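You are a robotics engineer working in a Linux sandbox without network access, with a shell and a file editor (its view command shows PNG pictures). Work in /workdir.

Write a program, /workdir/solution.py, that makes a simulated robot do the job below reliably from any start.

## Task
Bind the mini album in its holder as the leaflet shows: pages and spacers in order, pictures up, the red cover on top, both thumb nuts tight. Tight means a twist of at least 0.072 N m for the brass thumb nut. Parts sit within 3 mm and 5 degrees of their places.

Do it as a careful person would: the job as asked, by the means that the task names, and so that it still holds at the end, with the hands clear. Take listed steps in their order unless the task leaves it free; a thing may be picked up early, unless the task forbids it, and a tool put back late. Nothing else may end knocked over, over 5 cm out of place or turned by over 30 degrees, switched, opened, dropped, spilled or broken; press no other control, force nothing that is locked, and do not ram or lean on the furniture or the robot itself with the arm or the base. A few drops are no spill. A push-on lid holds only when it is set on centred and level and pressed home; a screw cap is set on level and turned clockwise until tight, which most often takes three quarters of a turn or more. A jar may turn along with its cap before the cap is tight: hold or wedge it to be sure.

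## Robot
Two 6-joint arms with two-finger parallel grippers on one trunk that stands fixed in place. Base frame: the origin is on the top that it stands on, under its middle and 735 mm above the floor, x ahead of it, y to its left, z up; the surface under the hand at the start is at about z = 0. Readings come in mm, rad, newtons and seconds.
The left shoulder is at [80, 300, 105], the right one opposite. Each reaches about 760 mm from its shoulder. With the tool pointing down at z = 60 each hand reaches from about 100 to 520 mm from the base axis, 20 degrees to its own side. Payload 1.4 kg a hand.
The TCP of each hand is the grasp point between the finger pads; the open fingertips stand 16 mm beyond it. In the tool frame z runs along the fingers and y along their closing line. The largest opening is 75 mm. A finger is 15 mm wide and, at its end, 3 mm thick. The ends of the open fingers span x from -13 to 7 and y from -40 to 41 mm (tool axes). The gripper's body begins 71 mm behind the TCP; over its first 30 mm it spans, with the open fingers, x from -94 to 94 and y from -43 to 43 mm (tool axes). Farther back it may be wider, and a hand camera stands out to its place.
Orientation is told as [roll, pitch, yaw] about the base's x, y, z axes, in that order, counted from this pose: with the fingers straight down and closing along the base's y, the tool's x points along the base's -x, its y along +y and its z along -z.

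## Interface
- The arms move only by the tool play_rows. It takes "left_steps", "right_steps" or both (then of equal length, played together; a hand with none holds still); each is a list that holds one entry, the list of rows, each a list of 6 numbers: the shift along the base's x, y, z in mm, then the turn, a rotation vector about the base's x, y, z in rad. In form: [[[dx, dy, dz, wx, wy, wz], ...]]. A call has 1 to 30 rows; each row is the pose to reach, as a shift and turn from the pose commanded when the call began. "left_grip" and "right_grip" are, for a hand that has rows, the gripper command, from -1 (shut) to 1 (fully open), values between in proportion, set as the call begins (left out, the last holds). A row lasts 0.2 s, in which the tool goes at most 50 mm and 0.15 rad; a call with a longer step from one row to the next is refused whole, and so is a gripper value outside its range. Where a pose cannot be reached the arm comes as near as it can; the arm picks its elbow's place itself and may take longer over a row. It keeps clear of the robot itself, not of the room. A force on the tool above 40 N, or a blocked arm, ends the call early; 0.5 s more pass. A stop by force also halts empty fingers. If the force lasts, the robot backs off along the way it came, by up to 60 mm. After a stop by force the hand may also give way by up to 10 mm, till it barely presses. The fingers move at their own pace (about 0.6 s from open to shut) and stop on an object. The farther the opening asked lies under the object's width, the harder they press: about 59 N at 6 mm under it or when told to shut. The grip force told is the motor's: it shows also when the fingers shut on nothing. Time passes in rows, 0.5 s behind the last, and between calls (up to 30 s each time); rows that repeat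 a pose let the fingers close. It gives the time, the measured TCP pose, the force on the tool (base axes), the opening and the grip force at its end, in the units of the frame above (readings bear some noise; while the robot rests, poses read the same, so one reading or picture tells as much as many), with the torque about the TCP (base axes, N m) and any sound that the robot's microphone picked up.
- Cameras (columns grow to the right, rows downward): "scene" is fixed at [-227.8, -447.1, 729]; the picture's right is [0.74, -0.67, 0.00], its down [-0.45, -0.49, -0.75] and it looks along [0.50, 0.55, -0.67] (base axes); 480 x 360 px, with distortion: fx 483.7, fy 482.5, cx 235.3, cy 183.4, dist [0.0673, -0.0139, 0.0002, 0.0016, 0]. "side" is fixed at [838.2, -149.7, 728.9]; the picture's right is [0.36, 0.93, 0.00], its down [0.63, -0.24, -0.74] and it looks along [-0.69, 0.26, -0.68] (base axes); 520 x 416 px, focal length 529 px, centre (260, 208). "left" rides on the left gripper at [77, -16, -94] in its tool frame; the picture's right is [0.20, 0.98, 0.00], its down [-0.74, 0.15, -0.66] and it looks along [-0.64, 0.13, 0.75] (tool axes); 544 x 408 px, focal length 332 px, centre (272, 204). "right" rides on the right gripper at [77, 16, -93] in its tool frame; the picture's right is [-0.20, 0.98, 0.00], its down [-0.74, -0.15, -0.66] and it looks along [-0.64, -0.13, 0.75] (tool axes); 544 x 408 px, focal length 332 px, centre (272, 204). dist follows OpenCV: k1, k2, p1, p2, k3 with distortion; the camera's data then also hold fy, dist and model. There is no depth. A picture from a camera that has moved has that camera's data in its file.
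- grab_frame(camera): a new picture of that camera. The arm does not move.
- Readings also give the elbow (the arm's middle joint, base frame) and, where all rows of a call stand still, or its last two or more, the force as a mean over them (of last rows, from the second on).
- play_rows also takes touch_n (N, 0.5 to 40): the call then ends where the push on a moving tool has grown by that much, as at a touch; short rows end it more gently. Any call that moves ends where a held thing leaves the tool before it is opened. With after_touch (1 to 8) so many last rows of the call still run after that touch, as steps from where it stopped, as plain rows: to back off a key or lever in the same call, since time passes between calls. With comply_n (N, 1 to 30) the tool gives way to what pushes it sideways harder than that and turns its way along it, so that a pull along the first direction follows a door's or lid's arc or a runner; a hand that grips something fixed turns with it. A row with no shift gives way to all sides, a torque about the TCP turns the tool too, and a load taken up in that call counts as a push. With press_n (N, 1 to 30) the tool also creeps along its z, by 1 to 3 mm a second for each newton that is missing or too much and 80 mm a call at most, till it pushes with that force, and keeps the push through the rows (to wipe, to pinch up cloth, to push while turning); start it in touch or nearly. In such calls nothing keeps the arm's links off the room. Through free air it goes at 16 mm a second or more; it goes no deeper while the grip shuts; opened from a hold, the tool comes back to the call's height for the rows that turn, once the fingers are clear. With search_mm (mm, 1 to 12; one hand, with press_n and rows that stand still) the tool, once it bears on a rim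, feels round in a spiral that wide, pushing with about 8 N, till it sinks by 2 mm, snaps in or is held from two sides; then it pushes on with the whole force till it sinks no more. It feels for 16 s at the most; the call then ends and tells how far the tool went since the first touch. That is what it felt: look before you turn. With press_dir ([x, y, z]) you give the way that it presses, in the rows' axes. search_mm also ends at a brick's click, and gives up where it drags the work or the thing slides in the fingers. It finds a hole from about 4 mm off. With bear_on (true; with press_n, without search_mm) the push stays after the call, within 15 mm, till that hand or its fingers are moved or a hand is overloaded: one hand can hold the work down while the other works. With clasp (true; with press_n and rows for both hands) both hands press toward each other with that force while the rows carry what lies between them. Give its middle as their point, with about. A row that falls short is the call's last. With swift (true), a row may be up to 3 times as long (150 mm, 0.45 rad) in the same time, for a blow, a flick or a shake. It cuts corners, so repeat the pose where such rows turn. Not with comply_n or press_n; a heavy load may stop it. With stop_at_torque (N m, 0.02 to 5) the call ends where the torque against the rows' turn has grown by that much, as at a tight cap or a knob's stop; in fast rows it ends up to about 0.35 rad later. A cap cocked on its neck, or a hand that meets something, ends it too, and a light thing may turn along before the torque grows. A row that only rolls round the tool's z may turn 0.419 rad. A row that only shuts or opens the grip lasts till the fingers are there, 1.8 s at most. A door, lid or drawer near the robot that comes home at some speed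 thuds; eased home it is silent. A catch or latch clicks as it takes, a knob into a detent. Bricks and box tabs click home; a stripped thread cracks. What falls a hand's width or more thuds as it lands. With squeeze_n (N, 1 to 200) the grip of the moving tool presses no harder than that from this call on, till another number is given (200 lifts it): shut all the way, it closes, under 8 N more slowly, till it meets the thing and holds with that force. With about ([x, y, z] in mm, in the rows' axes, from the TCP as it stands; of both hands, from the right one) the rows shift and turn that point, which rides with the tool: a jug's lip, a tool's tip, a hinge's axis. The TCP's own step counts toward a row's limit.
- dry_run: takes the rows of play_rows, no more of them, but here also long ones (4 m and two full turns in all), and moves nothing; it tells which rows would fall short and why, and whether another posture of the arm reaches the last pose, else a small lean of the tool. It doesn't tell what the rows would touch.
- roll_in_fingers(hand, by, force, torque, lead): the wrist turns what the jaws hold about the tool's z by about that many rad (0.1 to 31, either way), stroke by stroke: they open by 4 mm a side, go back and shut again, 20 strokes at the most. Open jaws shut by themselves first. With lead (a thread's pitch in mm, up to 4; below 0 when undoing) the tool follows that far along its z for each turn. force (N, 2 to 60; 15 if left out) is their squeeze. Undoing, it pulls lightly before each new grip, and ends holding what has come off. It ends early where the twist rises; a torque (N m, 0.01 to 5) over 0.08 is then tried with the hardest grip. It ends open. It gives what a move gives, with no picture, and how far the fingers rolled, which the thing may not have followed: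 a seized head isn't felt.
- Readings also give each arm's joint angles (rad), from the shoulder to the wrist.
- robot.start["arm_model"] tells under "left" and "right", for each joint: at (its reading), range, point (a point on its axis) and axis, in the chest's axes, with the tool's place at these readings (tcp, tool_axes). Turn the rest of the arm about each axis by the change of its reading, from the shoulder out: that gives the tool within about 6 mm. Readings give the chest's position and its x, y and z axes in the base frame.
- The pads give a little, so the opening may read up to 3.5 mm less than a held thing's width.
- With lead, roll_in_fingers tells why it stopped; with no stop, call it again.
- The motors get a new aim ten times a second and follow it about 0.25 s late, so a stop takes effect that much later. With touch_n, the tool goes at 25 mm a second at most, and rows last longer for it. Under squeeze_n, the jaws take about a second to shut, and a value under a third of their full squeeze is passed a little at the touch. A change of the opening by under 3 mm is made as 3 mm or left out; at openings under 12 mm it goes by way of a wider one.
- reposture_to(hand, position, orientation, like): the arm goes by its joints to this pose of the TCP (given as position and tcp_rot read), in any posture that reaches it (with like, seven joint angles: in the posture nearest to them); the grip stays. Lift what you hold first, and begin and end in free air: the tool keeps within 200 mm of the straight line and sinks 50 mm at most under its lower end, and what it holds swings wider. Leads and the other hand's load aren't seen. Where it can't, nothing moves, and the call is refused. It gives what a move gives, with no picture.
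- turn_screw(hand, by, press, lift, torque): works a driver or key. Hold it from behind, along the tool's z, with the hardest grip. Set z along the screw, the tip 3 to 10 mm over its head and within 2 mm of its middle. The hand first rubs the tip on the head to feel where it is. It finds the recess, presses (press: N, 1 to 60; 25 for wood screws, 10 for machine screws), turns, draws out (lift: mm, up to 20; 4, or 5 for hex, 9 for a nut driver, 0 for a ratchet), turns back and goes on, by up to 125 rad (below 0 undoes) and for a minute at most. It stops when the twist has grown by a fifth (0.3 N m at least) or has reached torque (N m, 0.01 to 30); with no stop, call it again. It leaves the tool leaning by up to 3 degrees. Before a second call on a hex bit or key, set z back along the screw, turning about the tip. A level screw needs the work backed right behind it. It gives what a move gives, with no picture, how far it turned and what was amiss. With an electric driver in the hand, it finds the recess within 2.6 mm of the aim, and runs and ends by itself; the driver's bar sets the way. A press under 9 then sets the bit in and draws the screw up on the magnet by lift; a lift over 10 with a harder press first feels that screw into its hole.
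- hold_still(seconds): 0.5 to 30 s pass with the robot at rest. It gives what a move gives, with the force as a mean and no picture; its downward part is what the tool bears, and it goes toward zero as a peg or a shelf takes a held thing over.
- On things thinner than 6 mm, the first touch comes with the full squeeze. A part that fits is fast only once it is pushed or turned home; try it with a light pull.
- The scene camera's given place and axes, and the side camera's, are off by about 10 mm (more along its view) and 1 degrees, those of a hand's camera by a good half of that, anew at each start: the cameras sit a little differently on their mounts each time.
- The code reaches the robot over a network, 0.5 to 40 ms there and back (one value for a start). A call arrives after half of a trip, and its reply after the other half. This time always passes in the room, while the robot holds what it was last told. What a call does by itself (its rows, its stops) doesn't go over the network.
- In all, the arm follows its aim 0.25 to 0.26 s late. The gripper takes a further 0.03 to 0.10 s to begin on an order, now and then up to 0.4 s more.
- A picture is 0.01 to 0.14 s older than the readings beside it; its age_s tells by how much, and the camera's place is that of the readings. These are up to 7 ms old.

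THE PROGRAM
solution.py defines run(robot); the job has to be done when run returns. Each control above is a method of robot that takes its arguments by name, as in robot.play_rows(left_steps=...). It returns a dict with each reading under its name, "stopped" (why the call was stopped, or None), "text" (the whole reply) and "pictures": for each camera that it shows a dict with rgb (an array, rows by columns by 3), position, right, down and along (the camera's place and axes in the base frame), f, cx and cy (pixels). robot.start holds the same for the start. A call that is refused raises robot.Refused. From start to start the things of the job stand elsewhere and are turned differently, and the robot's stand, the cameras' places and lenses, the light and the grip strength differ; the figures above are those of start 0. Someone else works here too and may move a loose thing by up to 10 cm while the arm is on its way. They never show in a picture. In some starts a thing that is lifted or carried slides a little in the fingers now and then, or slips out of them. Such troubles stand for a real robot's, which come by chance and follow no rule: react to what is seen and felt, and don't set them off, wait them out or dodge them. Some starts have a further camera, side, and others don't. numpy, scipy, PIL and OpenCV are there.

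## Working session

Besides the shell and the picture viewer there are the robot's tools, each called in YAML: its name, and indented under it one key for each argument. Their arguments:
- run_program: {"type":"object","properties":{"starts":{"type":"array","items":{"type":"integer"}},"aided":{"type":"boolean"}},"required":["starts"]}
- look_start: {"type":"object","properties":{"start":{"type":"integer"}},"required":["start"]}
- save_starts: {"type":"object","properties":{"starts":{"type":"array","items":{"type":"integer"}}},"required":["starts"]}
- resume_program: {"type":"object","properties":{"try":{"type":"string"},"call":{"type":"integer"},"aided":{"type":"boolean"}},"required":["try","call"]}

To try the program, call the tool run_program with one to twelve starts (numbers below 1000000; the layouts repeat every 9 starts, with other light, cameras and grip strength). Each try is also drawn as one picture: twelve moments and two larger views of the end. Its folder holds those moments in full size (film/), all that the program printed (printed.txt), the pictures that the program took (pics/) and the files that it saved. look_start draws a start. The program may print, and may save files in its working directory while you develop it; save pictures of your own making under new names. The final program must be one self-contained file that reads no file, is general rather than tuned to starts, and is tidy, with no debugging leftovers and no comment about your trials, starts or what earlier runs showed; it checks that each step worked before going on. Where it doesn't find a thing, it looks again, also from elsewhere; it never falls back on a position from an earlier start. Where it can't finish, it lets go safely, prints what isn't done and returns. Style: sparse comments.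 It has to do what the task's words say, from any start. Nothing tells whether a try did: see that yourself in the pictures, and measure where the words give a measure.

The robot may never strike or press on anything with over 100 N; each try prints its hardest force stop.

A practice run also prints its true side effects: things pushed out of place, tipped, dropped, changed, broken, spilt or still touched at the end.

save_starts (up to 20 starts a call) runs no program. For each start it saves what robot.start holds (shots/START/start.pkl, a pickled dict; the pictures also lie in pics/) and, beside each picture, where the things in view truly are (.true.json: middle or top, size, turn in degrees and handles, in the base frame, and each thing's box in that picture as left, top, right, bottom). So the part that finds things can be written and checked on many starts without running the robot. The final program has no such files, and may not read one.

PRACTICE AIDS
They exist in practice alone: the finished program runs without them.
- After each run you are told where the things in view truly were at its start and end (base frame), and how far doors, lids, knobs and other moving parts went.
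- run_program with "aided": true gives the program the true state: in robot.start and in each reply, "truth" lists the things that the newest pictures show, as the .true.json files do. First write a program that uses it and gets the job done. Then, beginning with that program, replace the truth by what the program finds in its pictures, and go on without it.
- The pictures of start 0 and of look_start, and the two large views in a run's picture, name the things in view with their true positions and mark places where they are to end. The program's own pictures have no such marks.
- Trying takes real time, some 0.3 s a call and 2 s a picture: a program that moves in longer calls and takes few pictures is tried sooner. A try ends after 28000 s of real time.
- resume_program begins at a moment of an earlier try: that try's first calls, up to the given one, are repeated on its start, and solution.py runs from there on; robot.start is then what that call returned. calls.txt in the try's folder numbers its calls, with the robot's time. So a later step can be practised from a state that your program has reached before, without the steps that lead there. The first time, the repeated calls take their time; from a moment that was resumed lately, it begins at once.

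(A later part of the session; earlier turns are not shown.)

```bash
        """Turns on in short steps; tells whether the wrist twisted well over the mark more than once."""
        hard = 0
        for yaw in np.arange(part.yaw - 0.3, last - 0.1, -0.3):
            self.swing(arm, part, yaw, height)
            print("   twist", arm.twist, "idle", idle, "gap", arm.gap)  # DEV
            hard += arm.twist - idle > 1.7 * TIGHT
            if hard == 3:
                break
        return hard >= 2

    def screw(self, arm, part):
        """Runs a nut down stroke by stroke; the squeeze limits the twist, for the fingers slip on the tight nut."""
        part.seat = self.nut_seat(arm)
        first, last = self.stroke(arm, part.seat[0, 3])
        part.yaw = view = last + (yaw_of(part.seat) - last) % (2 * math.pi)
        height = THREAD_START if self.holds(arm) else self.return_to_nut(arm, part)
        self.in_hand, idle, squeeze, tight = None, [IDLE_TWIST], TURNING_SQUEEZE, False
        for _ in range(24):
            pressing = min(self.heights(arm, part)[0], height + 1) - 1.5
            drop = PITCH * (part.yaw - last) / (2 * math.pi)
            if height > FULL:
                self.swing(arm, part, last, pressing)
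                idle += [arm.twist] if height > FULL + 1.5 else []
                print("   turned", round(height, 1), arm.twist, arm.gap)  # DEV
            else:
                tight = self.twists_hard(arm, part, last, pressing, np.median(idle))
                squeeze = min(36, squeeze + 2)
            height = max(FULL, height - drop)
            arm.grip(opening_for(NUT) - 4)
            part.held = inv(grip_pose(0, 0, 0, NUT_DEPTH))
            if tight:
                break
            self.swing(arm, part, first, height)
            self.grip_nut(arm, part, height, squeeze)
        else:
            raise Trouble("the thumb nut does not get tight")
        self.swing(arm, part, view, height + 3)
        if self.sight_nut(arm, part, height, False) > FULL + 2:
            raise Trouble("the thumb nut does not screw down")
        arm.go(with_tips_at(arm.hand, CLEAR_Z + 10), step=8)

    # The whole

    def add(self, thing):
        """Puts the next thing on the album."""
        if self.on_posts is None:
            if not self.found(thing):
                self.survey(astray=True)
            if not self.found(thing):
                raise Trouble(f"the {thing.name} was not found")
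            arm, part = self.take(thing)
            self.thread(arm, part)
            self.on_posts = part
            if thing is not NUT:
                self.lay(arm, part)
        (self.screw if thing is NUT else self.check_sheet)(self.busy, self.on_posts)
        self.on_posts = None

    def withdraw(self):
        """Gets the hand up into free air; a part that it still holds goes back to where it lay."""
        arm, part = self.busy, self.in_hand
        self.trouble_spot = arm.hand[:2, 3]
        if self.on_posts or not self.holds(arm):
            if part and self.off_posts(part.thing, arm.hand @ part.held) < 3:
                self.on_posts = part
            self.in_hand = None
            arm.grip(min(75, arm.gap + 12))
        arm.go(with_tips_at(arm.hand, max(CLEAR_Z + 10, apply(arm.hand, TIPS)[2])), step=8)
        if not arm.aim_known:
            arm.renew_aim()
        if self.in_hand:
            self.put_down(arm, part, part.T)

    def attempt(self, step, *arguments):
        """Runs a step; after a setback it withdraws the hand and tries again."""
        for setbacks in range(TRIES):
            try:
                if setbacks:
                    self.withdraw()
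                return step(*arguments)
            except (Trouble, self.robot.Refused) as trouble:
                print("Trouble:", trouble)  # DEV
                self.robot.checkpoint(self, trouble=True)  # DEV
                if setbacks == TRIES - 1:
                    raise

    def find_parts(self):
        for arm in self.arms:
            self.attempt(self.get_bearings, arm)
        self.attempt(self.survey, False)
        self.rear = max([apply(p.T, p.thing.hull)[:, 0].max() for p in self.parts if p.sure], default=0.0)
        for p in self.parts: print("   ", p.thing.name, p.T[:3, 3], round(math.degrees(yaw_of(p.T))), round(p.merit, 2), p.sightings)  # DEV

    def bind(self):
        while self.todo:
            self.robot.checkpoint(self)  # DEV
            self.attempt(self.add, self.todo[0])
            self.todo.pop(0)
        self.attempt(self.park, self.busy)


def run(robot):
    job = Job(robot)
    try:
        job.find_parts()
        job.bind()
        print("The album is bound and both thumb nuts are tight.")
    except (Trouble, robot.Refused) as trouble:
        print(f"Stopped because {trouble}. Not done:", ", ".join(thing.name for thing in job.todo) or "clearing the hands")
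        with contextlib.suppress(Trouble, robot.Refused):
            job.withdraw()
            job.park(job.busy)
E
python3 - <<'E'
p='/workdir/src/e_job.py';t=open(p).read()
t=t.replace("CLEAR_Z = 70.0\n","CLEAR_Z, TRIES = 70.0, 6\n");open(p,'w').write(t)
p='/workdir/src/a_geometry.py';t=open(p).read()
t=t.replace("import math\n","import contextlib\nimport math\n");open(p,'w').write(t)
p='/workdir/src/c_vision.py';t=open(p).read()
t=t.replace("""            found.append((float(scores[k, row, col]),
                          plane @ flat((col - n + size) * cell, (row - n + size) * cell, 0, yaws[k])))""","""            found.append(plane @ flat((col - n + size) * cell, (row - n + size) * cell, 0, yaws[k]))""")
open(p,'w').write(t)
p='/workdir/src/b_models.py';t=open(p).read()
t=t.replace("""    in_grip, aim_limits = spread(0.8, 0.3, 0.6, 0.012, 0.012, 0.012), (0.38, 1.2, 0.04, 0.005)
""","""    in_grip, aim_limits = spread(0.8, 0.3, 0.6, 0.012, 0.012, 0.012), (0.38, 1.2, 0.04, 0.005)
    sliding = spread(4, 0, 2, 0, 0.1, 0)
""").replace("""(0.4, 1.2, 0.04, 0.15)
""","""(0.4, 1.2, 0.04, 0.15)
    sliding = spread(0, 0, 0, 0, 0.1, 0)
""")
open(p,'w').write(t)
p='/workdir/src/d_arm.py';t=open(p).read()
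t=t.replace("""        self.mount = inv(fit.T) @ self.told_mount
        return fit.support
""","""        print("   mount", self.side, round(fit.support, 2))  # DEV
        if fit.support < 0.4:
            raise Trouble(f"the {self.side} camera does not show the fingers")
        self.mount = inv(fit.T) @ self.told_mount
""")
open(p,'w').write(t)
p='/workdir/dev/rec.py';t=open(p).read()
t=t.replace("(globals().get('resume') or Job.work)(job,**extra)","(globals().get('resume') or _resume)(job,**extra)").replace("_run=run\n","def _resume(job,trouble=False):\n    if trouble: job.withdraw()\n    job.bind()\n_run=run\n")
open(p,'w').write(t)
E
grep -h mount runs/022*/out.txt | awk '{print $4}' | sort | tr '\n' ' '; python3 dev/build.py dev; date
```

```text
0.92 0.92 0.93 0.93 0.94 0.94 0.94 0.94 0.94 0.94 0.94 0.94 0.95 0.95 0.95 0.97 1419 lines
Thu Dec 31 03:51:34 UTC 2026
```

```bash
cd /workdir && cat src/a_geometry.py src/b_models.py
```

```text
"""Binds the post-bound mini album: pages and spacers onto the posts, then both thumb nuts.

Lengths are in mm, poses are 4x4 matrices. A part's frame lies in the middle of its top
face, with x along its length and y toward its hinge edge.
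"""
import contextlib
import math

import cv2
import numpy as np
from scipy.spatial.transform import Rotation

DOWN = np.diag([-1.0, 1.0, -1.0])


def turn(w):
    return cv2.Rodrigues(np.asarray(w, float))[0]


def pose(p=(0, 0, 0), R=np.eye(3)):
    T = np.eye(4)
    T[:3, :3], T[:3, 3] = R, p
    return T


def flat(x, y, z, yaw=0.0):
    return pose((x, y, z), turn((0, 0, yaw)))


def tool(p, yaw=0.0, pitch=0.0, roll=0.0):
    return pose(p, Rotation.from_euler("xyz", [roll, pitch, yaw]).as_matrix() @ DOWN)


def inv(T):
    return pose(-T[:3, :3].T @ T[:3, 3], T[:3, :3].T)


def apply(T, points):
    return np.asarray(points, float) @ T[:3, :3].T + T[:3, 3]


def diff(A, B):
    """The shift and turn, in base axes, that take pose B to pose A."""
    return np.r_[A[:3, 3] - B[:3, 3], Rotation.from_matrix(A[:3, :3] @ B[:3, :3].T).as_rotvec()]


def moved(T, d):
    return pose(T[:3, 3] + d[:3], turn(d[3:]) @ T[:3, :3])


def raised(T, dz):
    return pose((0, 0, dz)) @ T


def yaw_of(T):
    return math.atan2(-T[0, 1], T[1, 1])


def tilt_of(T):
    return math.acos(min(1.0, T[2, 2]))


def wrap(angle):
    return (angle + math.pi) % (2 * math.pi) - math.pi


def norm(v):
    return float(np.linalg.norm(v))


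def spread(*sigmas):
    return np.diag(np.square(sigmas))


def lever(arm):
    """Carries a shift and turn over to a point this far from where they were given."""
    return np.block([[np.eye(3), np.cross(arm, np.eye(3))], [np.zeros((3, 3)), np.eye(3)]])


def both(R):
    return np.kron(np.eye(2), R)


class Chain:
    """Kinematics of one arm."""

    def __init__(self, start, side):
        model, chest = start["arm_model"][side], np.array(start["chest position"])
        self.used = [i for i, axis in enumerate(model["axis"]) if any(axis)]
        self.zero, self.range, self.point, self.axis = (
            np.array(model[key], float)[self.used] for key in ("at", "range", "point", "axis"))
        self.point += chest
        self.axis /= np.linalg.norm(self.axis, axis=1)[:, None]
        self.tcp = pose(model["tcp"] + chest, Rotation.from_matrix(np.array(model["tool_axes"]).T).as_matrix())

    def forward(self, q):
        """The tool's pose, its Jacobian and the joints' places."""
        T, points, axes = np.eye(4), [], []
        for axis, point, angle in zip(self.axis, self.point, q - self.zero):
            points.append(apply(T, point))
            axes.append(T[:3, :3] @ axis)
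            R = turn(axis * angle)
            T = T @ pose(point - R @ point, R)
        T, points, axes = T @ self.tcp, np.array(points), np.array(axes)
        return T, np.c_[np.cross(axes, T[:3, 3] - points), axes].T, points

    def seed(self, T):
        """Joint angles from which to seek a pose with the fingers down."""
        q, (x, y) = self.zero.copy(), T[:2, 3] - self.point[0, :2]
        q[0] = math.atan2(y, x) * self.axis[0, 2]
        q[5] = wrap(yaw_of(T) - math.atan2(y, x)) * np.sign(self.axis[5, 2])
        return q

    def inverse(self, T, q):
        """Joint angles near q for the pose T, and how far they stay from their ends (below 0: no way)."""
        scale = np.array([1, 1, 1, 200, 200, 200.0])
        for _ in range(25):
            now, J, _ = self.forward(q)
            error, J = diff(T, now) * scale, J * scale[:, None]
            if norm(error) < 0.005:
                return q, float(np.minimum(q - self.range[:, 0], self.range[:, 1] - q).min())
            step = np.linalg.solve(J.T @ J + 4 * np.eye(6), J.T @ error)
            q = q + step * min(1.0, 0.3 / np.abs(step).max())
        return q, -1.0


# ---------------------------------------------------------------- shapes of the things
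# An outline is an array of edge samples: point (3), direction (3), is-a-thin-line, curve number.

THICK, WALL, HALF_LENGTH, BEVEL = 3.0, 2.4, 60.0, 0.13
HOLE_X, HOLE_Y, HOLE_R = 40.0, 21.0, 3.22
HOLDER_Z, POST_HEIGHT, SHANK_HEIGHT, POST_R, TIP_R = 17.0, 40.0, 30.8, 2.4, 1.5
REST_Z = 9.0
NUT_R, NUT_HEIGHT, KNURL_HEIGHT, BORE_R, PITCH = 8.7, 11.0, 8.2, 2.73, 0.8
TIP_Z = 16.0
FINGER_FRONT = np.array([[6, 2.88, 14.5], [5.84, 4.09, 8], [5.7, 5.67, 0], [5.62, 7.55, -10], [5.59, 10.02, -16],
                         [5.49, 13.53, -24], [5.2, 18.9, -36], [7, 29, -56]])
FINGER_BACK = np.array([[6, 0, 16], [-5.45, 0, 16], [-9.03, 0, 12], [-14.55, 0, 6], [-19.41, 0, 0], [-31.1, 0, -16]])


def line(a, b, thin=0, step=2.0):
    a, b = np.array(a, float), np.array(b, float)
    n = max(2, int(norm(b - a) / step))
    points = a + (np.arange(n)[:, None] + 0.5) / n * (b - a)
    return np.c_[points, np.tile((b - a) / norm(b - a), (n, 1)), np.full(n, thin)]


def ring(x, y, z, r, n=20):
    t = np.arange(n) * 2 * math.pi / n
    return np.c_[x + r * np.cos(t), y + r * np.sin(t), np.full(n, z), -np.sin(t), np.cos(t), np.zeros((n, 2))]


def outline(curves):
    return np.vstack([np.c_[curve, np.full(len(curve), i)] for i, curve in enumerate(curves)])


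def box(a, b, z0, z1, x=0.0, y=0.0):
    return np.array([[x + i * a, y + j * b, z] for i in (-1, 1) for j in (-1, 1) for z in (z0, z1)])


def sides(a, b, eye):
    """Each side of a rectangle, with how far the eye stands outside it."""
    return [((a, -b), (a, b), eye[0] - a), ((a, b), (-a, b), eye[1] - b),
            ((-a, b), (-a, -b), -eye[0] - a), ((-a, -b), (a, -b), -eye[1] - b)]


def cylinder_sides(x, y, r, z0, z1, eye, step=2.0):
    toward = (eye[:2] - (x, y)) / max(norm(eye[:2] - (x, y)), 1.01 * r)
    c = r / max(norm(eye[:2] - (x, y)), 1.01 * r)
    feet = [(x, y) + r * (c * toward + s * math.sqrt(1 - c * c) * toward[::-1] * (1, -1)) for s in (-1, 1)]
    return [line((*foot, z0), (*foot, z1), step=step) for foot in feet]


def bore(x, y, r, depth, eye):
    """A hole's upper rim, and as much of its lower rim as shows."""
    lower = ring(x, y, -depth, r, 28)
    crossing = lower[:, :2] + (eye[:2] - lower[:, :2]) * depth / (eye[2] + depth)
    return np.vstack([ring(x, y, 0, r, 28), lower[np.linalg.norm(crossing - (x, y), axis=1) < r - 0.5]])


class Sheet:
    """A page, the cover or a spacer. It is on the posts once its underside is lower than threaded."""
    in_grip, aim_limits = spread(0.8, 0.3, 0.6, 0.012, 0.012, 0.012), (0.38, 1.2, 0.04, 0.005)
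    sliding = spread(4, 0, 2, 0, 0.1, 0)

    def __init__(self, name, colour, half_width=29.0):
        self.name, self.colour, self.half = name, colour, half_width
        self.is_page, self.ground = half_width > 10, REST_Z
        self.width, self.height, self.threaded = 2 * half_width, THICK, SHANK_HEIGHT - 1.2
        self.hole_y = HOLE_Y if self.is_page else 0.0
        self.holes = np.array([[-HOLE_X, self.hole_y, 0], [HOLE_X, self.hole_y, 0]])
        self.hull = box(HALF_LENGTH, half_width, -THICK, 0)
        self.patch = np.array([[x, self.hole_y + y, 0] for y in (-4, 0, 4) for x in (-54, -49, *range(-30, 31, 5), 49, 54)])
        self.yaws = np.radians(np.arange(0, 360 if self.is_page else 180, 3))

    def edges(self, eye):
        curves = []
        for p, q, outside in sides(HALF_LENGTH - BEVEL, self.half - BEVEL, eye):
            face = WALL * max(outside, 0) / eye[2]
            levels = (0,) if face == 0 else (-WALL,) if face < 1.0 else (0, -WALL)
            curves.append(np.vstack([line((*p, z), (*q, z), step=2.0 if norm(np.subtract(p, q)) > 20 else 1.0)[1:-1]
                                     for z in levels]))
        curves += [bore(*hole[:2], HOLE_R, WALL, eye) for hole in self.holes]
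        if self.is_page:
            curves.append(line((-58, 13, 0), (58, 13, 0), thin=1))
        return outline(curves)


class Holder:
    """The holder with the back cover and its posts; its frame lies on the back cover."""
    name, colour = "holder", "red"
    patch = np.array([[x, y, 0] for y in (15, 17) for x in range(-56, -42, 2)]
                     + [[x, y, 0] for y in (15, 17) for x in range(-10, 30, 3)], float)
    yaws = np.radians(np.arange(0, 360, 3))
    profile = ((-0.96, -0.75), (0, -3.95), (-0.16, -15.8))

    def __init__(self):
        self.stack = 0.0

    def edges(self, eye):
        curves = []
        for i, (_, _, outside) in enumerate(sides(77, 45.93, eye)):
            out, z = max(self.profile, key=lambda corner: (corner[0] - outside) / (eye[2] - corner[1]))
            p, q, _ = sides(77 + out, 45.93 + out, eye)[i]
            curves.append(line((*p, z), (*q, z))[1:-1])
        curves += [ring(x, y, 0.3, 3.56) for x in (-69.06, 69.06) for y in (-37.95, 37.95)]
        if self.stack == 0:
            corners = [(-56.05, -26.05, 0), (56.05, -26.05, 0), (56.05, 12.2, 0), (-56.05, 12.2, 0)]
            curves += [line(corners[i - 1], corners[i]) for i in range(4)]
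        return outline(curves)


class Posts:
    """Both posts from a height up, in the back cover's frame."""

    def __init__(self, bare_from):
        self.bare_from = min(bare_from, POST_HEIGHT - 3)

    def edges(self, eye):
        curves = []
        for x in (-HOLE_X, HOLE_X):
            curves += cylinder_sides(x, HOLE_Y, POST_R, self.bare_from, POST_HEIGHT - 2, eye, 1.0)
            shoulder, tip = ring(x, HOLE_Y, POST_HEIGHT - 2, POST_R, 36), ring(x, HOLE_Y, POST_HEIGHT, TIP_R, 36)
            lean = (tip[:, :2] - (x, HOLE_Y)) / TIP_R @ ((x, HOLE_Y) - eye[:2]) * 2 / (eye[2] - POST_HEIGHT)
            curves.append(np.where(lean[:, None] > POST_R - TIP_R, tip, shoulder)[lean > 0])
        return outline(curves)


class Nut:
    name, colour = "thumb nut", "brass"
    is_page, ground, width, height, threaded = False, 0.0, 18.0, NUT_HEIGHT, POST_HEIGHT - 3.5
    in_grip, aim_limits = spread(6, 0.3, 8, 0.012, 0.012, 0.012), (0.4, 1.2, 0.04, 0.15)
    sliding = spread(0, 0, 0, 0, 0.1, 0)
    hole_y, holes = 0.0, np.zeros((1, 3))
    hull = np.vstack([ring(0, 0, z, 9.2, 12)[:, :3] for z in (0, -NUT_HEIGHT)])
    patch = ring(0, 0, 0, 5.8, 12)[:, :3]
    yaws = np.zeros(1)

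    def edges(self, eye):
        foot = ring(0, 0, -KNURL_HEIGHT, NUT_R, 40)
        foot = foot[foot[:, :2] @ eye[:2] > NUT_R ** 2 + 0.2 * NUT_R * norm(eye[:2])]
        return outline([ring(0, 0, 0, NUT_R, 40), ring(0, 0, 0, BORE_R), foot,
                        *cylinder_sides(0, 0, NUT_R, 1 - KNURL_HEIGHT, -1, eye, 1.0)])


class Fingers:
    """The open fingers in the tool's frame."""

    def __init__(self, gap):
        self.gap = gap

    def placed(self, points, side):
        return points * (1, side, 1) + (0, side * self.gap / 2, 0)

    def edges(self, eye=None):
        curves = []
        for side in (-1, 1):
            for path in (FINGER_FRONT[:6], FINGER_BACK):
                path = self.placed(path, side)
                curves.append(np.vstack([line(a, b, step=1.0) for a, b in zip(path, path[1:])]))
        return outline(curves)

    def hulls(self):
        slices = [np.array([[x, y, z], [x, 0, z], [back, 0, z], [back, 0.8 * y, z]]) for x, y, z, back in (
            (6, 2.6, 16, -5.5), (5.7, 5.7, 0, -19.5), (5.6, 7.6, -10, -27), (5.5, 13.6, -24, -38),
            (5.5, 19.5, -36, -50), (8, 31, -58, -75))]
        return [self.placed(np.vstack(pair), side) for side in (-1, 1) for pair in zip(slices, slices[1:])]
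```

```bash
cd /workdir && cat src/c_vision.py
```

```text
# ---------------------------------------------------------------- vision

# Each colour: hue and its tolerance in degrees, least and greatest saturation.
COLOURS = {"blue": (213, 16, 0.35, 1.0), "yellow": (49, 12, 0.42, 1.0), "pink": (328, 24, 0.14, 0.56),
           "green": (102, 24, 0.33, 1.0), "red": (354, 13, 0.52, 1.0), "white": (0, 999, 0.0, 0.2),
           "brown": (29, 12, 0.28, 0.78), "brass": (41, 12, 0.5, 1.0)}


def sample(image, uv):
    uv = np.clip(uv, -1e4, 1e4).astype(np.float32)
    grid = uv if uv.ndim == 3 else uv[None]
    values = cv2.remap(image, grid[..., 0], grid[..., 1], cv2.INTER_LINEAR)
    return values if uv.ndim == 3 else values[0]


def likeness(rgb, colour):
    hue, spread, low, high = COLOURS[colour]
    hsv = cv2.cvtColor(np.atleast_3d(rgb).reshape(-1, 1, 3).astype(np.float32), cv2.COLOR_RGB2HSV)[:, 0]
    off = np.abs((hsv[:, 0] - hue + 180) % 360 - 180)
    margin = np.minimum((spread - off) / 6, np.minimum(hsv[:, 1] - low + (low == 0), high - hsv[:, 1] + (high == 1)) / 0.08)
    return np.clip(0.5 + margin, 0, 1).reshape(rgb.shape[:-1]).astype(np.float32)


class Fit:
    """A thing's pose T as found in one picture, with how well it is known and how well the edges agree."""

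    def __init__(self, T, information, good, seen, curve):
        self.T, self.information, self.curve = T, information, curve
        self.good, self.seen = good, seen
        self.visible = float(seen.mean())
        self.support = float(good.sum() / max(seen.sum(), 1))

    def support_of(self, *curves):
        chosen = np.isin(self.curve, curves)
        return float(self.good[chosen].sum() / max(self.seen[chosen].sum(), 0.3 * chosen.sum(), 1))


class Shot:
    """A picture, the pose T of the camera that took it, and the pixels that are known to be blocked."""

    def __init__(self, picture, T):
        self.image = picture["rgb"].astype(np.float32)
        self.f, self.centre = picture["f"], np.array([picture["cx"], picture["cy"]]) - 0.5
        self.T = T
        self.free = np.zeros(self.image.shape[:2], np.uint8)
        self.free[3:-3, 3:-3] = 1
        pixels = self.image[:240:4, ::4].reshape(-1, 3) + 1
        grey = pixels[(pixels.min(1) > 0.72 * pixels.max(1)) & (pixels.min(1) > 70) & (pixels.max(1) < 250)]
        self.balance = np.median(grey.mean(1, keepdims=True) / grey, axis=0) if len(grey) > 200 else np.ones(3)

    def project(self, T, points):
        X = apply(inv(self.T) @ T, points)
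        return X[..., :2] / np.maximum(X[..., 2:], 1.0) * self.f + self.centre

    def ray_to(self, uv, z):
        ray = np.c_[(np.atleast_2d(uv) - self.centre) / self.f, np.ones(len(np.atleast_2d(uv)))] @ self.T[:3, :3].T
        return self.T[:3, 3] + ray * ((z - self.T[2, 3]) / np.minimum(ray[:, 2:], -1e-3))

    def without(self, T, hulls, margin=2):
        """The same picture with what lies behind these convex bodies left out."""
        shot = object.__new__(Shot)
        shot.__dict__.update(self.__dict__, free=self.free.copy())
        for hull in hulls:
            corners = cv2.convexHull(np.clip(self.project(T, hull), -3000, 3000).round().astype(np.int32))
            cv2.fillConvexPoly(shot.free, corners, 0)
            cv2.polylines(shot.free, [corners], True, 0, 2 * margin + 1)
        return shot

    def sees(self, T, points):
        return sample(self.free.astype(np.float32), self.project(T, points)) > 0.99

    def colour_match(self, thing, T):
        seen = self.sees(T, thing.patch)
        rgb = sample(self.image, self.project(T, thing.patch))[seen] * self.balance
        return float(likeness(rgb, thing.colour).mean()) if seen.sum() > 3 else 0.0

    def trace(self, T, edges, reach):
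        """For each edge sample: its normal in the picture, how far off the picture's edge lies, its contrast."""
        uv = self.project(T, edges[:, :3])
        along = self.project(T, edges[:, :3] + 0.1 * edges[:, 3:6]) - uv
        along /= np.linalg.norm(along, axis=1)[:, None] + 1e-9
        normal = along[:, ::-1] * (1, -1)
        offsets = np.arange(-reach - 2, reach + 2.01, 0.5)
        across = uv[:, None] + offsets[None, :, None] * normal[:, None]
        profile = sum(sample(self.image, across + k * along[:, None]) for k in (-1, 0, 1)) / 3
        grey = profile.mean(2)
        step = np.linalg.norm(profile[:, 5:-1] + profile[:, 4:-2] - profile[:, 2:-4] - profile[:, 1:-5], axis=2) / 3
        before, after = profile[:, :-6], profile[:, 6:]
        ridge = np.linalg.norm((before + after) / 2 - profile[:, 3:-3], axis=2) - np.linalg.norm(before - after, axis=2) / 4
        response, offsets = np.where(edges[:, 6:7] > 0, np.maximum(ridge, 0) / 1.5, step), offsets[3:-3]
        left, middle, right = response[:, :-2], response[:, 1:-1], response[:, 2:]
        merit = np.sqrt(middle) * np.exp(-(offsets[1:-1] / reach) ** 2) * ((middle >= left) & (middle > right))
        rows, best = np.arange(len(uv)), merit.argmax(1)
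        left, middle, right = left[rows, best], middle[rows, best], right[rows, best]
        offset = offsets[best + 1] + 0.25 * np.clip((right - left) / np.maximum(2 * middle - left - right, 1e-6), -1, 1)
        contrast = middle / (grey[rows, best + 4] + 30) * (merit[rows, best] > 0)
        seen = sample(self.free.astype(np.float32), uv) > 0.99
        return uv, normal, offset, contrast * seen, seen

    def fit(self, thing, T, doubt, reaches=(6, 4, 3, 2, 1.5, 1.5), expected=None):
        """Pulls the thing's outline onto the picture's edges. doubt: the covariance (own axes) round expected."""
        prior, expected = np.linalg.inv(doubt), T if expected is None else expected
        for reach in reaches:
            edges = thing.edges(apply(inv(T), self.T[:3, 3]))
            uv, normal, offset, contrast, seen = self.trace(T, edges, reach)
            J = np.stack([((self.project(T @ moved(np.eye(4), d * 1e-4), edges[:, :3]) - uv) * normal).sum(1) * 1e4
                          for d in np.eye(6)], axis=1)
            away, step = diff(inv(T) @ expected, np.eye(4)), np.zeros(6)
            for scale in np.array([1.0, 0.6, 0.4, 0.3, 0.3]) * reach:
                weight = np.clip(contrast / 0.1 - 0.25, 0, 1) / (1 + ((offset - J @ step) / scale) ** 2) ** 2 / reach ** 2
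                information = J.T @ (J * weight[:, None])
                step = np.linalg.solve(information + prior, J.T @ (weight * offset) + prior @ away)
            T = T @ moved(np.eye(4), step)
        good = seen & (contrast > 0.04) & (np.abs(offset - J @ step) < 0.9)
        return Fit(T, information, good, seen, edges[:, 7])

    def best_fit(self, thing, starts, doubt, expected, reaches=(4, 3, 2, 1.5, 1.5)):
        """The best of the fits from these poses; neighbouring edges may lead a single one astray."""
        fit = max((self.fit(thing, T, doubt, reaches, expected) for T in starts), key=lambda f: f.good.sum())
        ahead = np.r_[(fit.T[:3, 3] - self.T[:3, 3])[:2], 0]
        others = [self.fit(thing, pose(way * ahead / norm(ahead)) @ fit.T, doubt, (2, 1.5, 1.5), expected) for way in (-1.4, 1.4)]
        return max([fit] + others, key=lambda f: f.good.sum())

    def search(self, thing, plane, half, yaws, count, cell=1.5):
        """The likeliest poses of a thing that lies in the xy plane of a frame, up to half from its origin."""
        edges = thing.edges(np.array([0, 0, 1e4]))
        edges = edges[edges[:, 2] > -2]
        size = int(np.linalg.norm(edges[:, :2], axis=1).max() / cell) + 4
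        n = int(half / cell) + size
        fine = (np.arange(4 * n + 2) - 2 * n - 0.5) * cell / 2
        uv = self.project(plane, np.stack([*np.meshgrid(fine, fine), np.zeros((len(fine),) * 2)], axis=2))
        free = cv2.erode(sample(self.free, uv), np.ones((3, 3), np.uint8))
        view = sample(self.image, uv)
        log = cv2.GaussianBlur(np.log(view + 30), (0, 0), 0.8)
        gx, gy = cv2.Sobel(log, cv2.CV_32F, 1, 0), cv2.Sobel(log, cv2.CV_32F, 0, 1)
        power = np.sqrt((gx * gx + gy * gy).sum(2))
        gain = free / (power * power + 0.25)
        layers = np.dstack([(gx * gx - gy * gy).sum(2) * gain, 2 * (gx * gy).sum(2) * gain,
                            likeness(view * self.balance, thing.colour) * free]).astype(np.float32)
        layers = cv2.GaussianBlur(cv2.resize(layers, (2 * n + 1,) * 2, interpolation=cv2.INTER_AREA), (0, 0), 0.8)
        scores = []
        for yaw in yaws:
            R, template = turn((0, 0, yaw)), np.zeros((2 * size + 1, 2 * size + 1, 3), np.float32)
            cells = np.round(edges[:, :3] @ R.T / cell).astype(int) + size
            angle = 2 * (np.arctan2(edges[:, 4], edges[:, 3]) + yaw)
            np.add.at(template, (cells[:, 1], cells[:, 0]), -np.c_[np.cos(angle), np.sin(angle), 0 * angle] / len(edges))
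            cells = np.round(thing.patch @ R.T / cell).astype(int) + size
            np.add.at(template, (cells[:, 1], cells[:, 0], 2), (0.1 if thing.colour == "white" else 0.4) / len(cells))
            scores.append(cv2.matchTemplate(layers, template, cv2.TM_CCORR))
        scores, found = np.array(scores), []
        for _ in range(count):
            k, row, col = np.unravel_index(scores.argmax(), scores.shape)
            found.append(plane @ flat((col - n + size) * cell, (row - n + size) * cell, 0, yaws[k]))
            alike = np.abs(wrap(np.asarray(yaws) - yaws[k])) < 0.2
            scores[alike, max(row - 2, 0):row + 3, max(col - 2, 0):col + 3] = -1
        return found
```

```bash
cd /workdir && cat src/d_arm.py
```

```text
# ---------------------------------------------------------------- arms

class Trouble(Exception):
    """A step did not work."""


class Calibration:
    """Kalman filter for how far each hand truly is from its readings, and for the holder's place."""
    LOCAL = np.array([0.5] * 3 + [0.004] * 3)
    ARM = np.r_[[0.04] * 6, [0.02] * 3, [6] * 3, [0.02] * 3, [2] * 3, [0.015] * 3, LOCAL]

    def __init__(self):
        self.P = spread(*self.ARM, *self.ARM, 40, 40, 0.2)
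        self.x = np.zeros(len(self.P))
        self.first_seen = None

    @property
    def holder(self):
        return self.first_seen @ flat(*self.x[-3:-1], 0, self.x[-1])

    def basis(self, index, T, J):
        """The effect on the hand of joint zeros, sag, the arm's footing, the hand's seat and a local rest."""
        B, n = np.zeros((6, len(self.x))), len(self.ARM)
        B[:, index * n:(index + 1) * n] = np.c_[J, J[:, 1:4] * J[2, 1:4] / 300, lever(T[:3, 3] - (250, 80, 0)),
                                                both(T[:3, :3]), np.eye(6)]
        return B

    def forget(self, index, travel):
        local = np.arange(-6, 0) + (index + 1) * len(self.ARM)
        keep = math.exp(-travel / 0.6) * (1 - 0.1 * min(1.0, travel / 0.004))
        self.x[local] *= keep
        self.P[local] *= keep
        self.P[:, local] *= keep
        self.P[local, local] += (1 - keep ** 2) * self.LOCAL ** 2

    def loosen(self, index):
        """Allows for a hand that has been pushed off its readings."""
        local = np.arange(-6, 0) + (index + 1) * len(self.ARM)
        self.P[local] = self.P[:, local] = 0
        self.P[local, local] = np.square([1.8] * 3 + [0.005] * 3)
        self.x[local[3:]] = 0

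    def learn(self, H, doubt, offset, information):
        gain = self.P @ H.T @ np.linalg.inv(doubt)
        self.x += gain @ offset
        self.P -= gain @ (doubt - np.linalg.inv(np.linalg.inv(doubt) + information)) @ gain.T


def camera_pose(picture):
    axes = np.c_[picture["right"], picture["down"], picture["along"]]
    return pose(picture["position"], Rotation.from_matrix(axes).as_matrix())


class Arm:
    """One arm with its camera. told is the pose that is read, aim the one commanded, hand the true one."""
    DEAD_BAND = np.array([0.007, 0.018, 0.014, 0.009, 0.010, 0.010])
    ALL, WRIST, SHOULDER, UP = [0, 1, 2, 3, 4, 5], [3, 4, 5], [1], np.eye(6)[2]

    def __init__(self, robot, side, calibration):
        self.robot, self.side, self.calibration = robot, side, calibration
        self.index, self.sign = (0, 1) if side == "left" else (1, -1)
        self.chain, self.told = Chain(robot.start, side), None
        self.read(robot.start)
        self.aim, self.aim_known, self.band = self.told, True, np.array([-self.DEAD_BAND, self.DEAD_BAND])
        self.told_mount = self.mount = inv(self.told) @ camera_pose(robot.start["pictures"][side])

    def read(self, reply):
        self.q = np.array(reply[self.side + "_joint angles"])[self.chain.used]
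        by_joints, self.J, _ = self.chain.forward(self.q)
        self.gap, self.force = reply[self.side + "_finger_gap"], np.array(reply[self.side + "_ft_force"])
        self.twist = reply[self.side + "_wrist_torque"][2]
        roll, pitch, yaw = reply[self.side + "_tcp_rot"]
        told = tool(reply[self.side + "_position"], yaw, pitch, roll)
        self.set_told(moved(told, diff(by_joints, told) / 2))

    def set_told(self, told):
        if self.told is not None:
            self.calibration.forget(self.index, norm(diff(told, self.told) * ([1 / 300] * 3 + [1] * 3)))
        self.told = told

    @property
    def hand(self):
        return moved(self.told, self.calibration.basis(self.index, self.told, self.J) @ self.calibration.x)

    @property
    def lag(self):
        return np.linalg.solve(self.J, diff(self.aim, self.told))

    def solve(self, goal):
        """The reading at which the hand is at a true pose, its joint angles and the room that they have left."""
        told, q = goal, self.chain.seed(goal)
        for _ in range(3):
            q, room = self.chain.inverse(told, q)
            if room <= -1:
                break
            told = moved(goal, -self.calibration.basis(self.index, told, self.chain.forward(q)[1]) @ self.calibration.x)
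        return told, q, room

    def is_free(self, *goals):
        """Whether the arm reaches these poses in turn without meeting the robot."""
        rows = [diff(self.solve(goal)[0], self.aim).tolist() for goal in goals]
        return "fall short" not in self.robot.dry_run(**{self.side + "_steps": [rows]})["text"]

    def play(self, path, grip=None, **options):
        """Runs through the commanded poses."""
        if grip is not None:
            options[self.side + "_grip"] = float(np.clip(grip / 37.5 - 1, -1, 1))
        for first in range(0, len(path), 30):
            part = path[first:first + 30]
            options[self.side + "_steps"] = [[diff(T, self.aim).tolist() for T in part]]
            self.reply = self.robot.play_rows(**options)
            self.read(self.reply)
            if self.reply["stopped"] or "out of reach" in self.reply["text"]:
                print("   short:", self.side, self.reply["stopped"], [l for l in self.reply["text"].splitlines() if "reach" in l])  # DEV
                self.aim, self.aim_known = self.told, False
                raise Trouble(f"the {self.side} arm stopped short")
            self.aim = part[-1]

    def renew_aim(self):
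        """A stop leaves the commanded pose unknown; in free air, this sets it anew."""
        goal = raised(self.told, 5)
        angles = Rotation.from_matrix(goal[:3, :3] @ DOWN).as_euler("xyz")
        self.read(self.robot.reposture_to(hand=self.side, position=goal[:3, 3].tolist(), orientation=angles.tolist(),
                                          like=list(self.reply[self.side + "_joint angles"])))
        self.aim, self.aim_known = goal, True

    def within_range(self, q):
        return np.clip(q, self.chain.range[:, 0] + 0.015, self.chain.range[:, 1] - 0.015)

    def follow(self, joints, unhindered=True, **options):
        """Runs through these joint angles, leading each joint by its dead band."""
        q, lag, path = self.chain.inverse(self.told, self.q)[0], self.lag, []
        for target in joints:
            lag = np.clip(lag + 5 * (target - q), *self.band)
            path.append(self.chain.forward(self.within_range(target + lag))[0])
            q, drive = target, target - q
        self.play(self.spaced(path), **options)
        if unhindered and norm(self.force) < 6:
            for end, way in enumerate((-1, 1)):
                sliding = (way * drive > 0.002) & (lag == self.band[end])
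                seen = way * np.clip(way * self.lag, 0.5 * self.DEAD_BAND, 1.8 * self.DEAD_BAND)
                self.band[end] += 0.25 * sliding * (seen - self.band[end])

    def spaced(self, aims, step=45.0):
        path = [self.aim]
        for aim in aims:
            start, d = path[-1], diff(aim, path[-1])
            n = max(1, math.ceil(norm(d[:3]) / step), math.ceil(norm(d[3:]) / 0.14))
            path += [moved(start, d * (i + 1) / n) for i in range(n)]
        return path[1:] + path[-1:]

    def go(self, goal, step=12.0, **options):
        """Moves the hand in a straight line to a true pose."""
        d, q, joints = diff(self.solve(goal)[0], self.told), self.q, []
        n = max(2, math.ceil(max(norm(d[:3]), 200 * norm(d[3:])) / step))
        for i in range(n):
            q = self.chain.inverse(moved(self.told, d * (i + 1) / n), q)[0]
            joints.append(q)
        self.follow(joints, **options)

    def travel(self, goal, **options):
        """Swings the hand through the air to a true pose, no lower than its way's ends."""
        (told, end, _), joints = self.solve(goal), []
        n = 3 + math.ceil(max(norm(told[:3, 3] - self.told[:3, 3]) / 24, np.abs(end - self.q).max() / 0.09))
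        for i in range(1, n + 1):
            part = (i / n + 0.5 - 0.5 * math.cos(math.pi * i / n)) / 2
            q = self.q + part * (end - self.q)
            T = self.chain.forward(q)[0]
            sag = self.told[2, 3] + part * (told[2, 3] - self.told[2, 3]) - T[2, 3]
            joints.append(self.chain.inverse(raised(T, sag), q)[0] if sag > 0 else q)
        self.follow(joints, **options)

    def error(self, goal, point):
        return np.r_[apply(goal, point) - apply(self.hand, point), diff(goal, self.hand)[3:]]

    def jacobian(self, point):
        return lever(self.hand[:3, :3] @ point) @ self.J

    def joint_steps(self, error, point, joints, weights):
        dq = np.zeros(6)
        dq[joints] = np.linalg.lstsq(self.jacobian(point)[:, joints] * np.c_[weights], error * weights, rcond=None)[0]
        return dq

    def lead_for(self, dq):
        """How far the command has to lead the joints to turn them by dq; the others rest within their dead bands."""
        way, lag = np.sign(dq) * (np.abs(dq) > 0.001), self.lag
        band = np.abs(np.where(way > 0, self.band[1], self.band[0]))
        pushed = way * np.clip(way * lag, 0.8 * band, band + 0.004) + dq
        return np.where(way != 0, pushed, 0.3 * lag + 0.7 * self.band.mean(0))

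    def lead_by(self, leads, step):
        leads = self.within_range(self.q + np.clip(leads, -0.07, 0.07)) - self.q
        self.play(self.spaced([moved(self.told, self.J @ lead) for lead in leads], step))

    def nudge(self, error, point, joints, weights):
        """Works off an error at a point of the hand with these joints alone; friction holds the others."""
        self.lead_by([self.lead_for(self.joint_steps(error, point, joints, weights))], 4.0)

    def lift(self, dz, point):
        self.nudge(dz * self.UP, point, self.SHOULDER, self.UP)

    def rub(self, error, point):
        """Presses down with the shoulder while the wrist rocks a point to and fro round its goal, along the hand's x."""
        lead, before, leads = self.lead_for(self.joint_steps(error, point, self.SHOULDER, self.UP)), 0, []
        for way in (1, -1, 0):
            dq = self.joint_steps(error + np.r_[1.7 * way * self.hand[:3, 0], 0, 0, 0], point, self.WRIST, [1, 1, 0, 0, 0, 40])
            leads.append(np.r_[lead[:3], (dq + np.where(dq > before, self.band[1], self.band[0]))[3:]])
            before = dq
        self.lead_by(leads, 1.6)

    def excess(self, goal, point, limits):
        """The errors sideways, in height, in tilt and in yaw, as shares of their limits."""
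        error = self.error(goal, point)
        return np.array([norm(error[:2]), abs(error[2]), norm(error[3:5]), abs(error[5])]) / limits

    def settle(self, goal, point, limits, tries=5):
        for _ in range(tries):
            error, excess = self.error(goal, point), self.excess(goal, point, limits)
            if excess.max() < 1:
                return
            if excess[2] > 1 or norm(error[:3]) > 6:
                self.nudge(error, point, self.ALL, [1, 1, 1, 150, 150, 150])
            elif excess[1] > 0.8:
                self.nudge(error, point, self.WRIST + self.SHOULDER, [1, 1, 1, 0, 0, 0.2 / limits[3]])
            else:
                self.nudge(error, point, self.WRIST, [1, 1, 0, 0, 0, 0.2 / limits[3]])

    def grip(self, opening, squeeze=None):
        options = {} if squeeze is None else {"squeeze_n": squeeze}
        self.play([self.aim] * (2 if opening else 5), grip=opening, **options)

    def look(self):
        picture = self.robot.grab_frame(camera=self.side)["pictures"][self.side]
        self.set_told(camera_pose(picture) @ inv(self.told_mount))
        self.picture = picture
        return Shot(picture, self.hand @ self.mount).without(self.hand, Fingers(self.gap).hulls())

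    def find_mount(self, pictures):
        """Finds where the camera really sits from the open fingers, which stay sharp in the mean of many pictures."""
        shot = Shot(dict(pictures[0], rgb=np.mean([p["rgb"] for p in pictures], axis=0)), self.told_mount)
        fingers = Fingers(self.gap)
        edges = fingers.edges()
        log = cv2.GaussianBlur(np.log(shot.image.mean(2) + 10), (0, 0), 2)
        slope = np.dstack([cv2.Sobel(log, cv2.CV_32F, 1, 0), cv2.Sobel(log, cv2.CV_32F, 0, 1)])
        outward = shot.trace(np.eye(4), edges, 2)[1] * np.where(np.isin(edges[:, 7], (0, 3)), -1, 1)[:, None]
        shifts = np.stack(np.meshgrid(*[np.arange(-16, 16.1, 2)] * 3), axis=-1).reshape(-1, 3)
        score = np.tanh((sample(slope, shot.project(np.eye(4), edges[:, :3] + shifts[:, None])) * outward).sum(2)).mean(1)
        fit = shot.fit(fingers, pose(shifts[score.argmax()]), spread(20, 20, 20, 0.012, 0.012, 0.012), expected=np.eye(4))
        print("   mount", self.side, round(fit.support, 2))  # DEV
        if fit.support < 0.4:
            raise Trouble(f"the {self.side} camera does not show the fingers")
        self.mount = inv(fit.T) @ self.told_mount

    def doubt(self, T, own):
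        """How the filter's state shows in a thing's apparent pose, and that pose's covariance."""
        basis = self.calibration.basis(self.index, self.told, self.J)
        H = -both(T[:3, :3].T) @ lever(T[:3, 3] - self.hand[:3, 3]) @ basis
        if own is None:
            H[[0, 1, 5], [-3, -2, -1]] = 1
            own = spread(0.05, 0.05, 0.05, 0.001, 0.001, 0.001)
        return H, H @ self.calibration.P @ H.T + own

    def learn(self, shot, fit, expected, own):
        """Takes a fit into the calibration; gives the thing's pose as it stands after that."""
        H, doubt = self.doubt(expected, own)
        seen = inv(shot.T) @ fit.T
        self.calibration.learn(H, doubt, diff(inv(expected) @ fit.T, np.eye(4)), fit.information)
        shot.T = self.hand @ self.mount
        return shot.T @ seen
```

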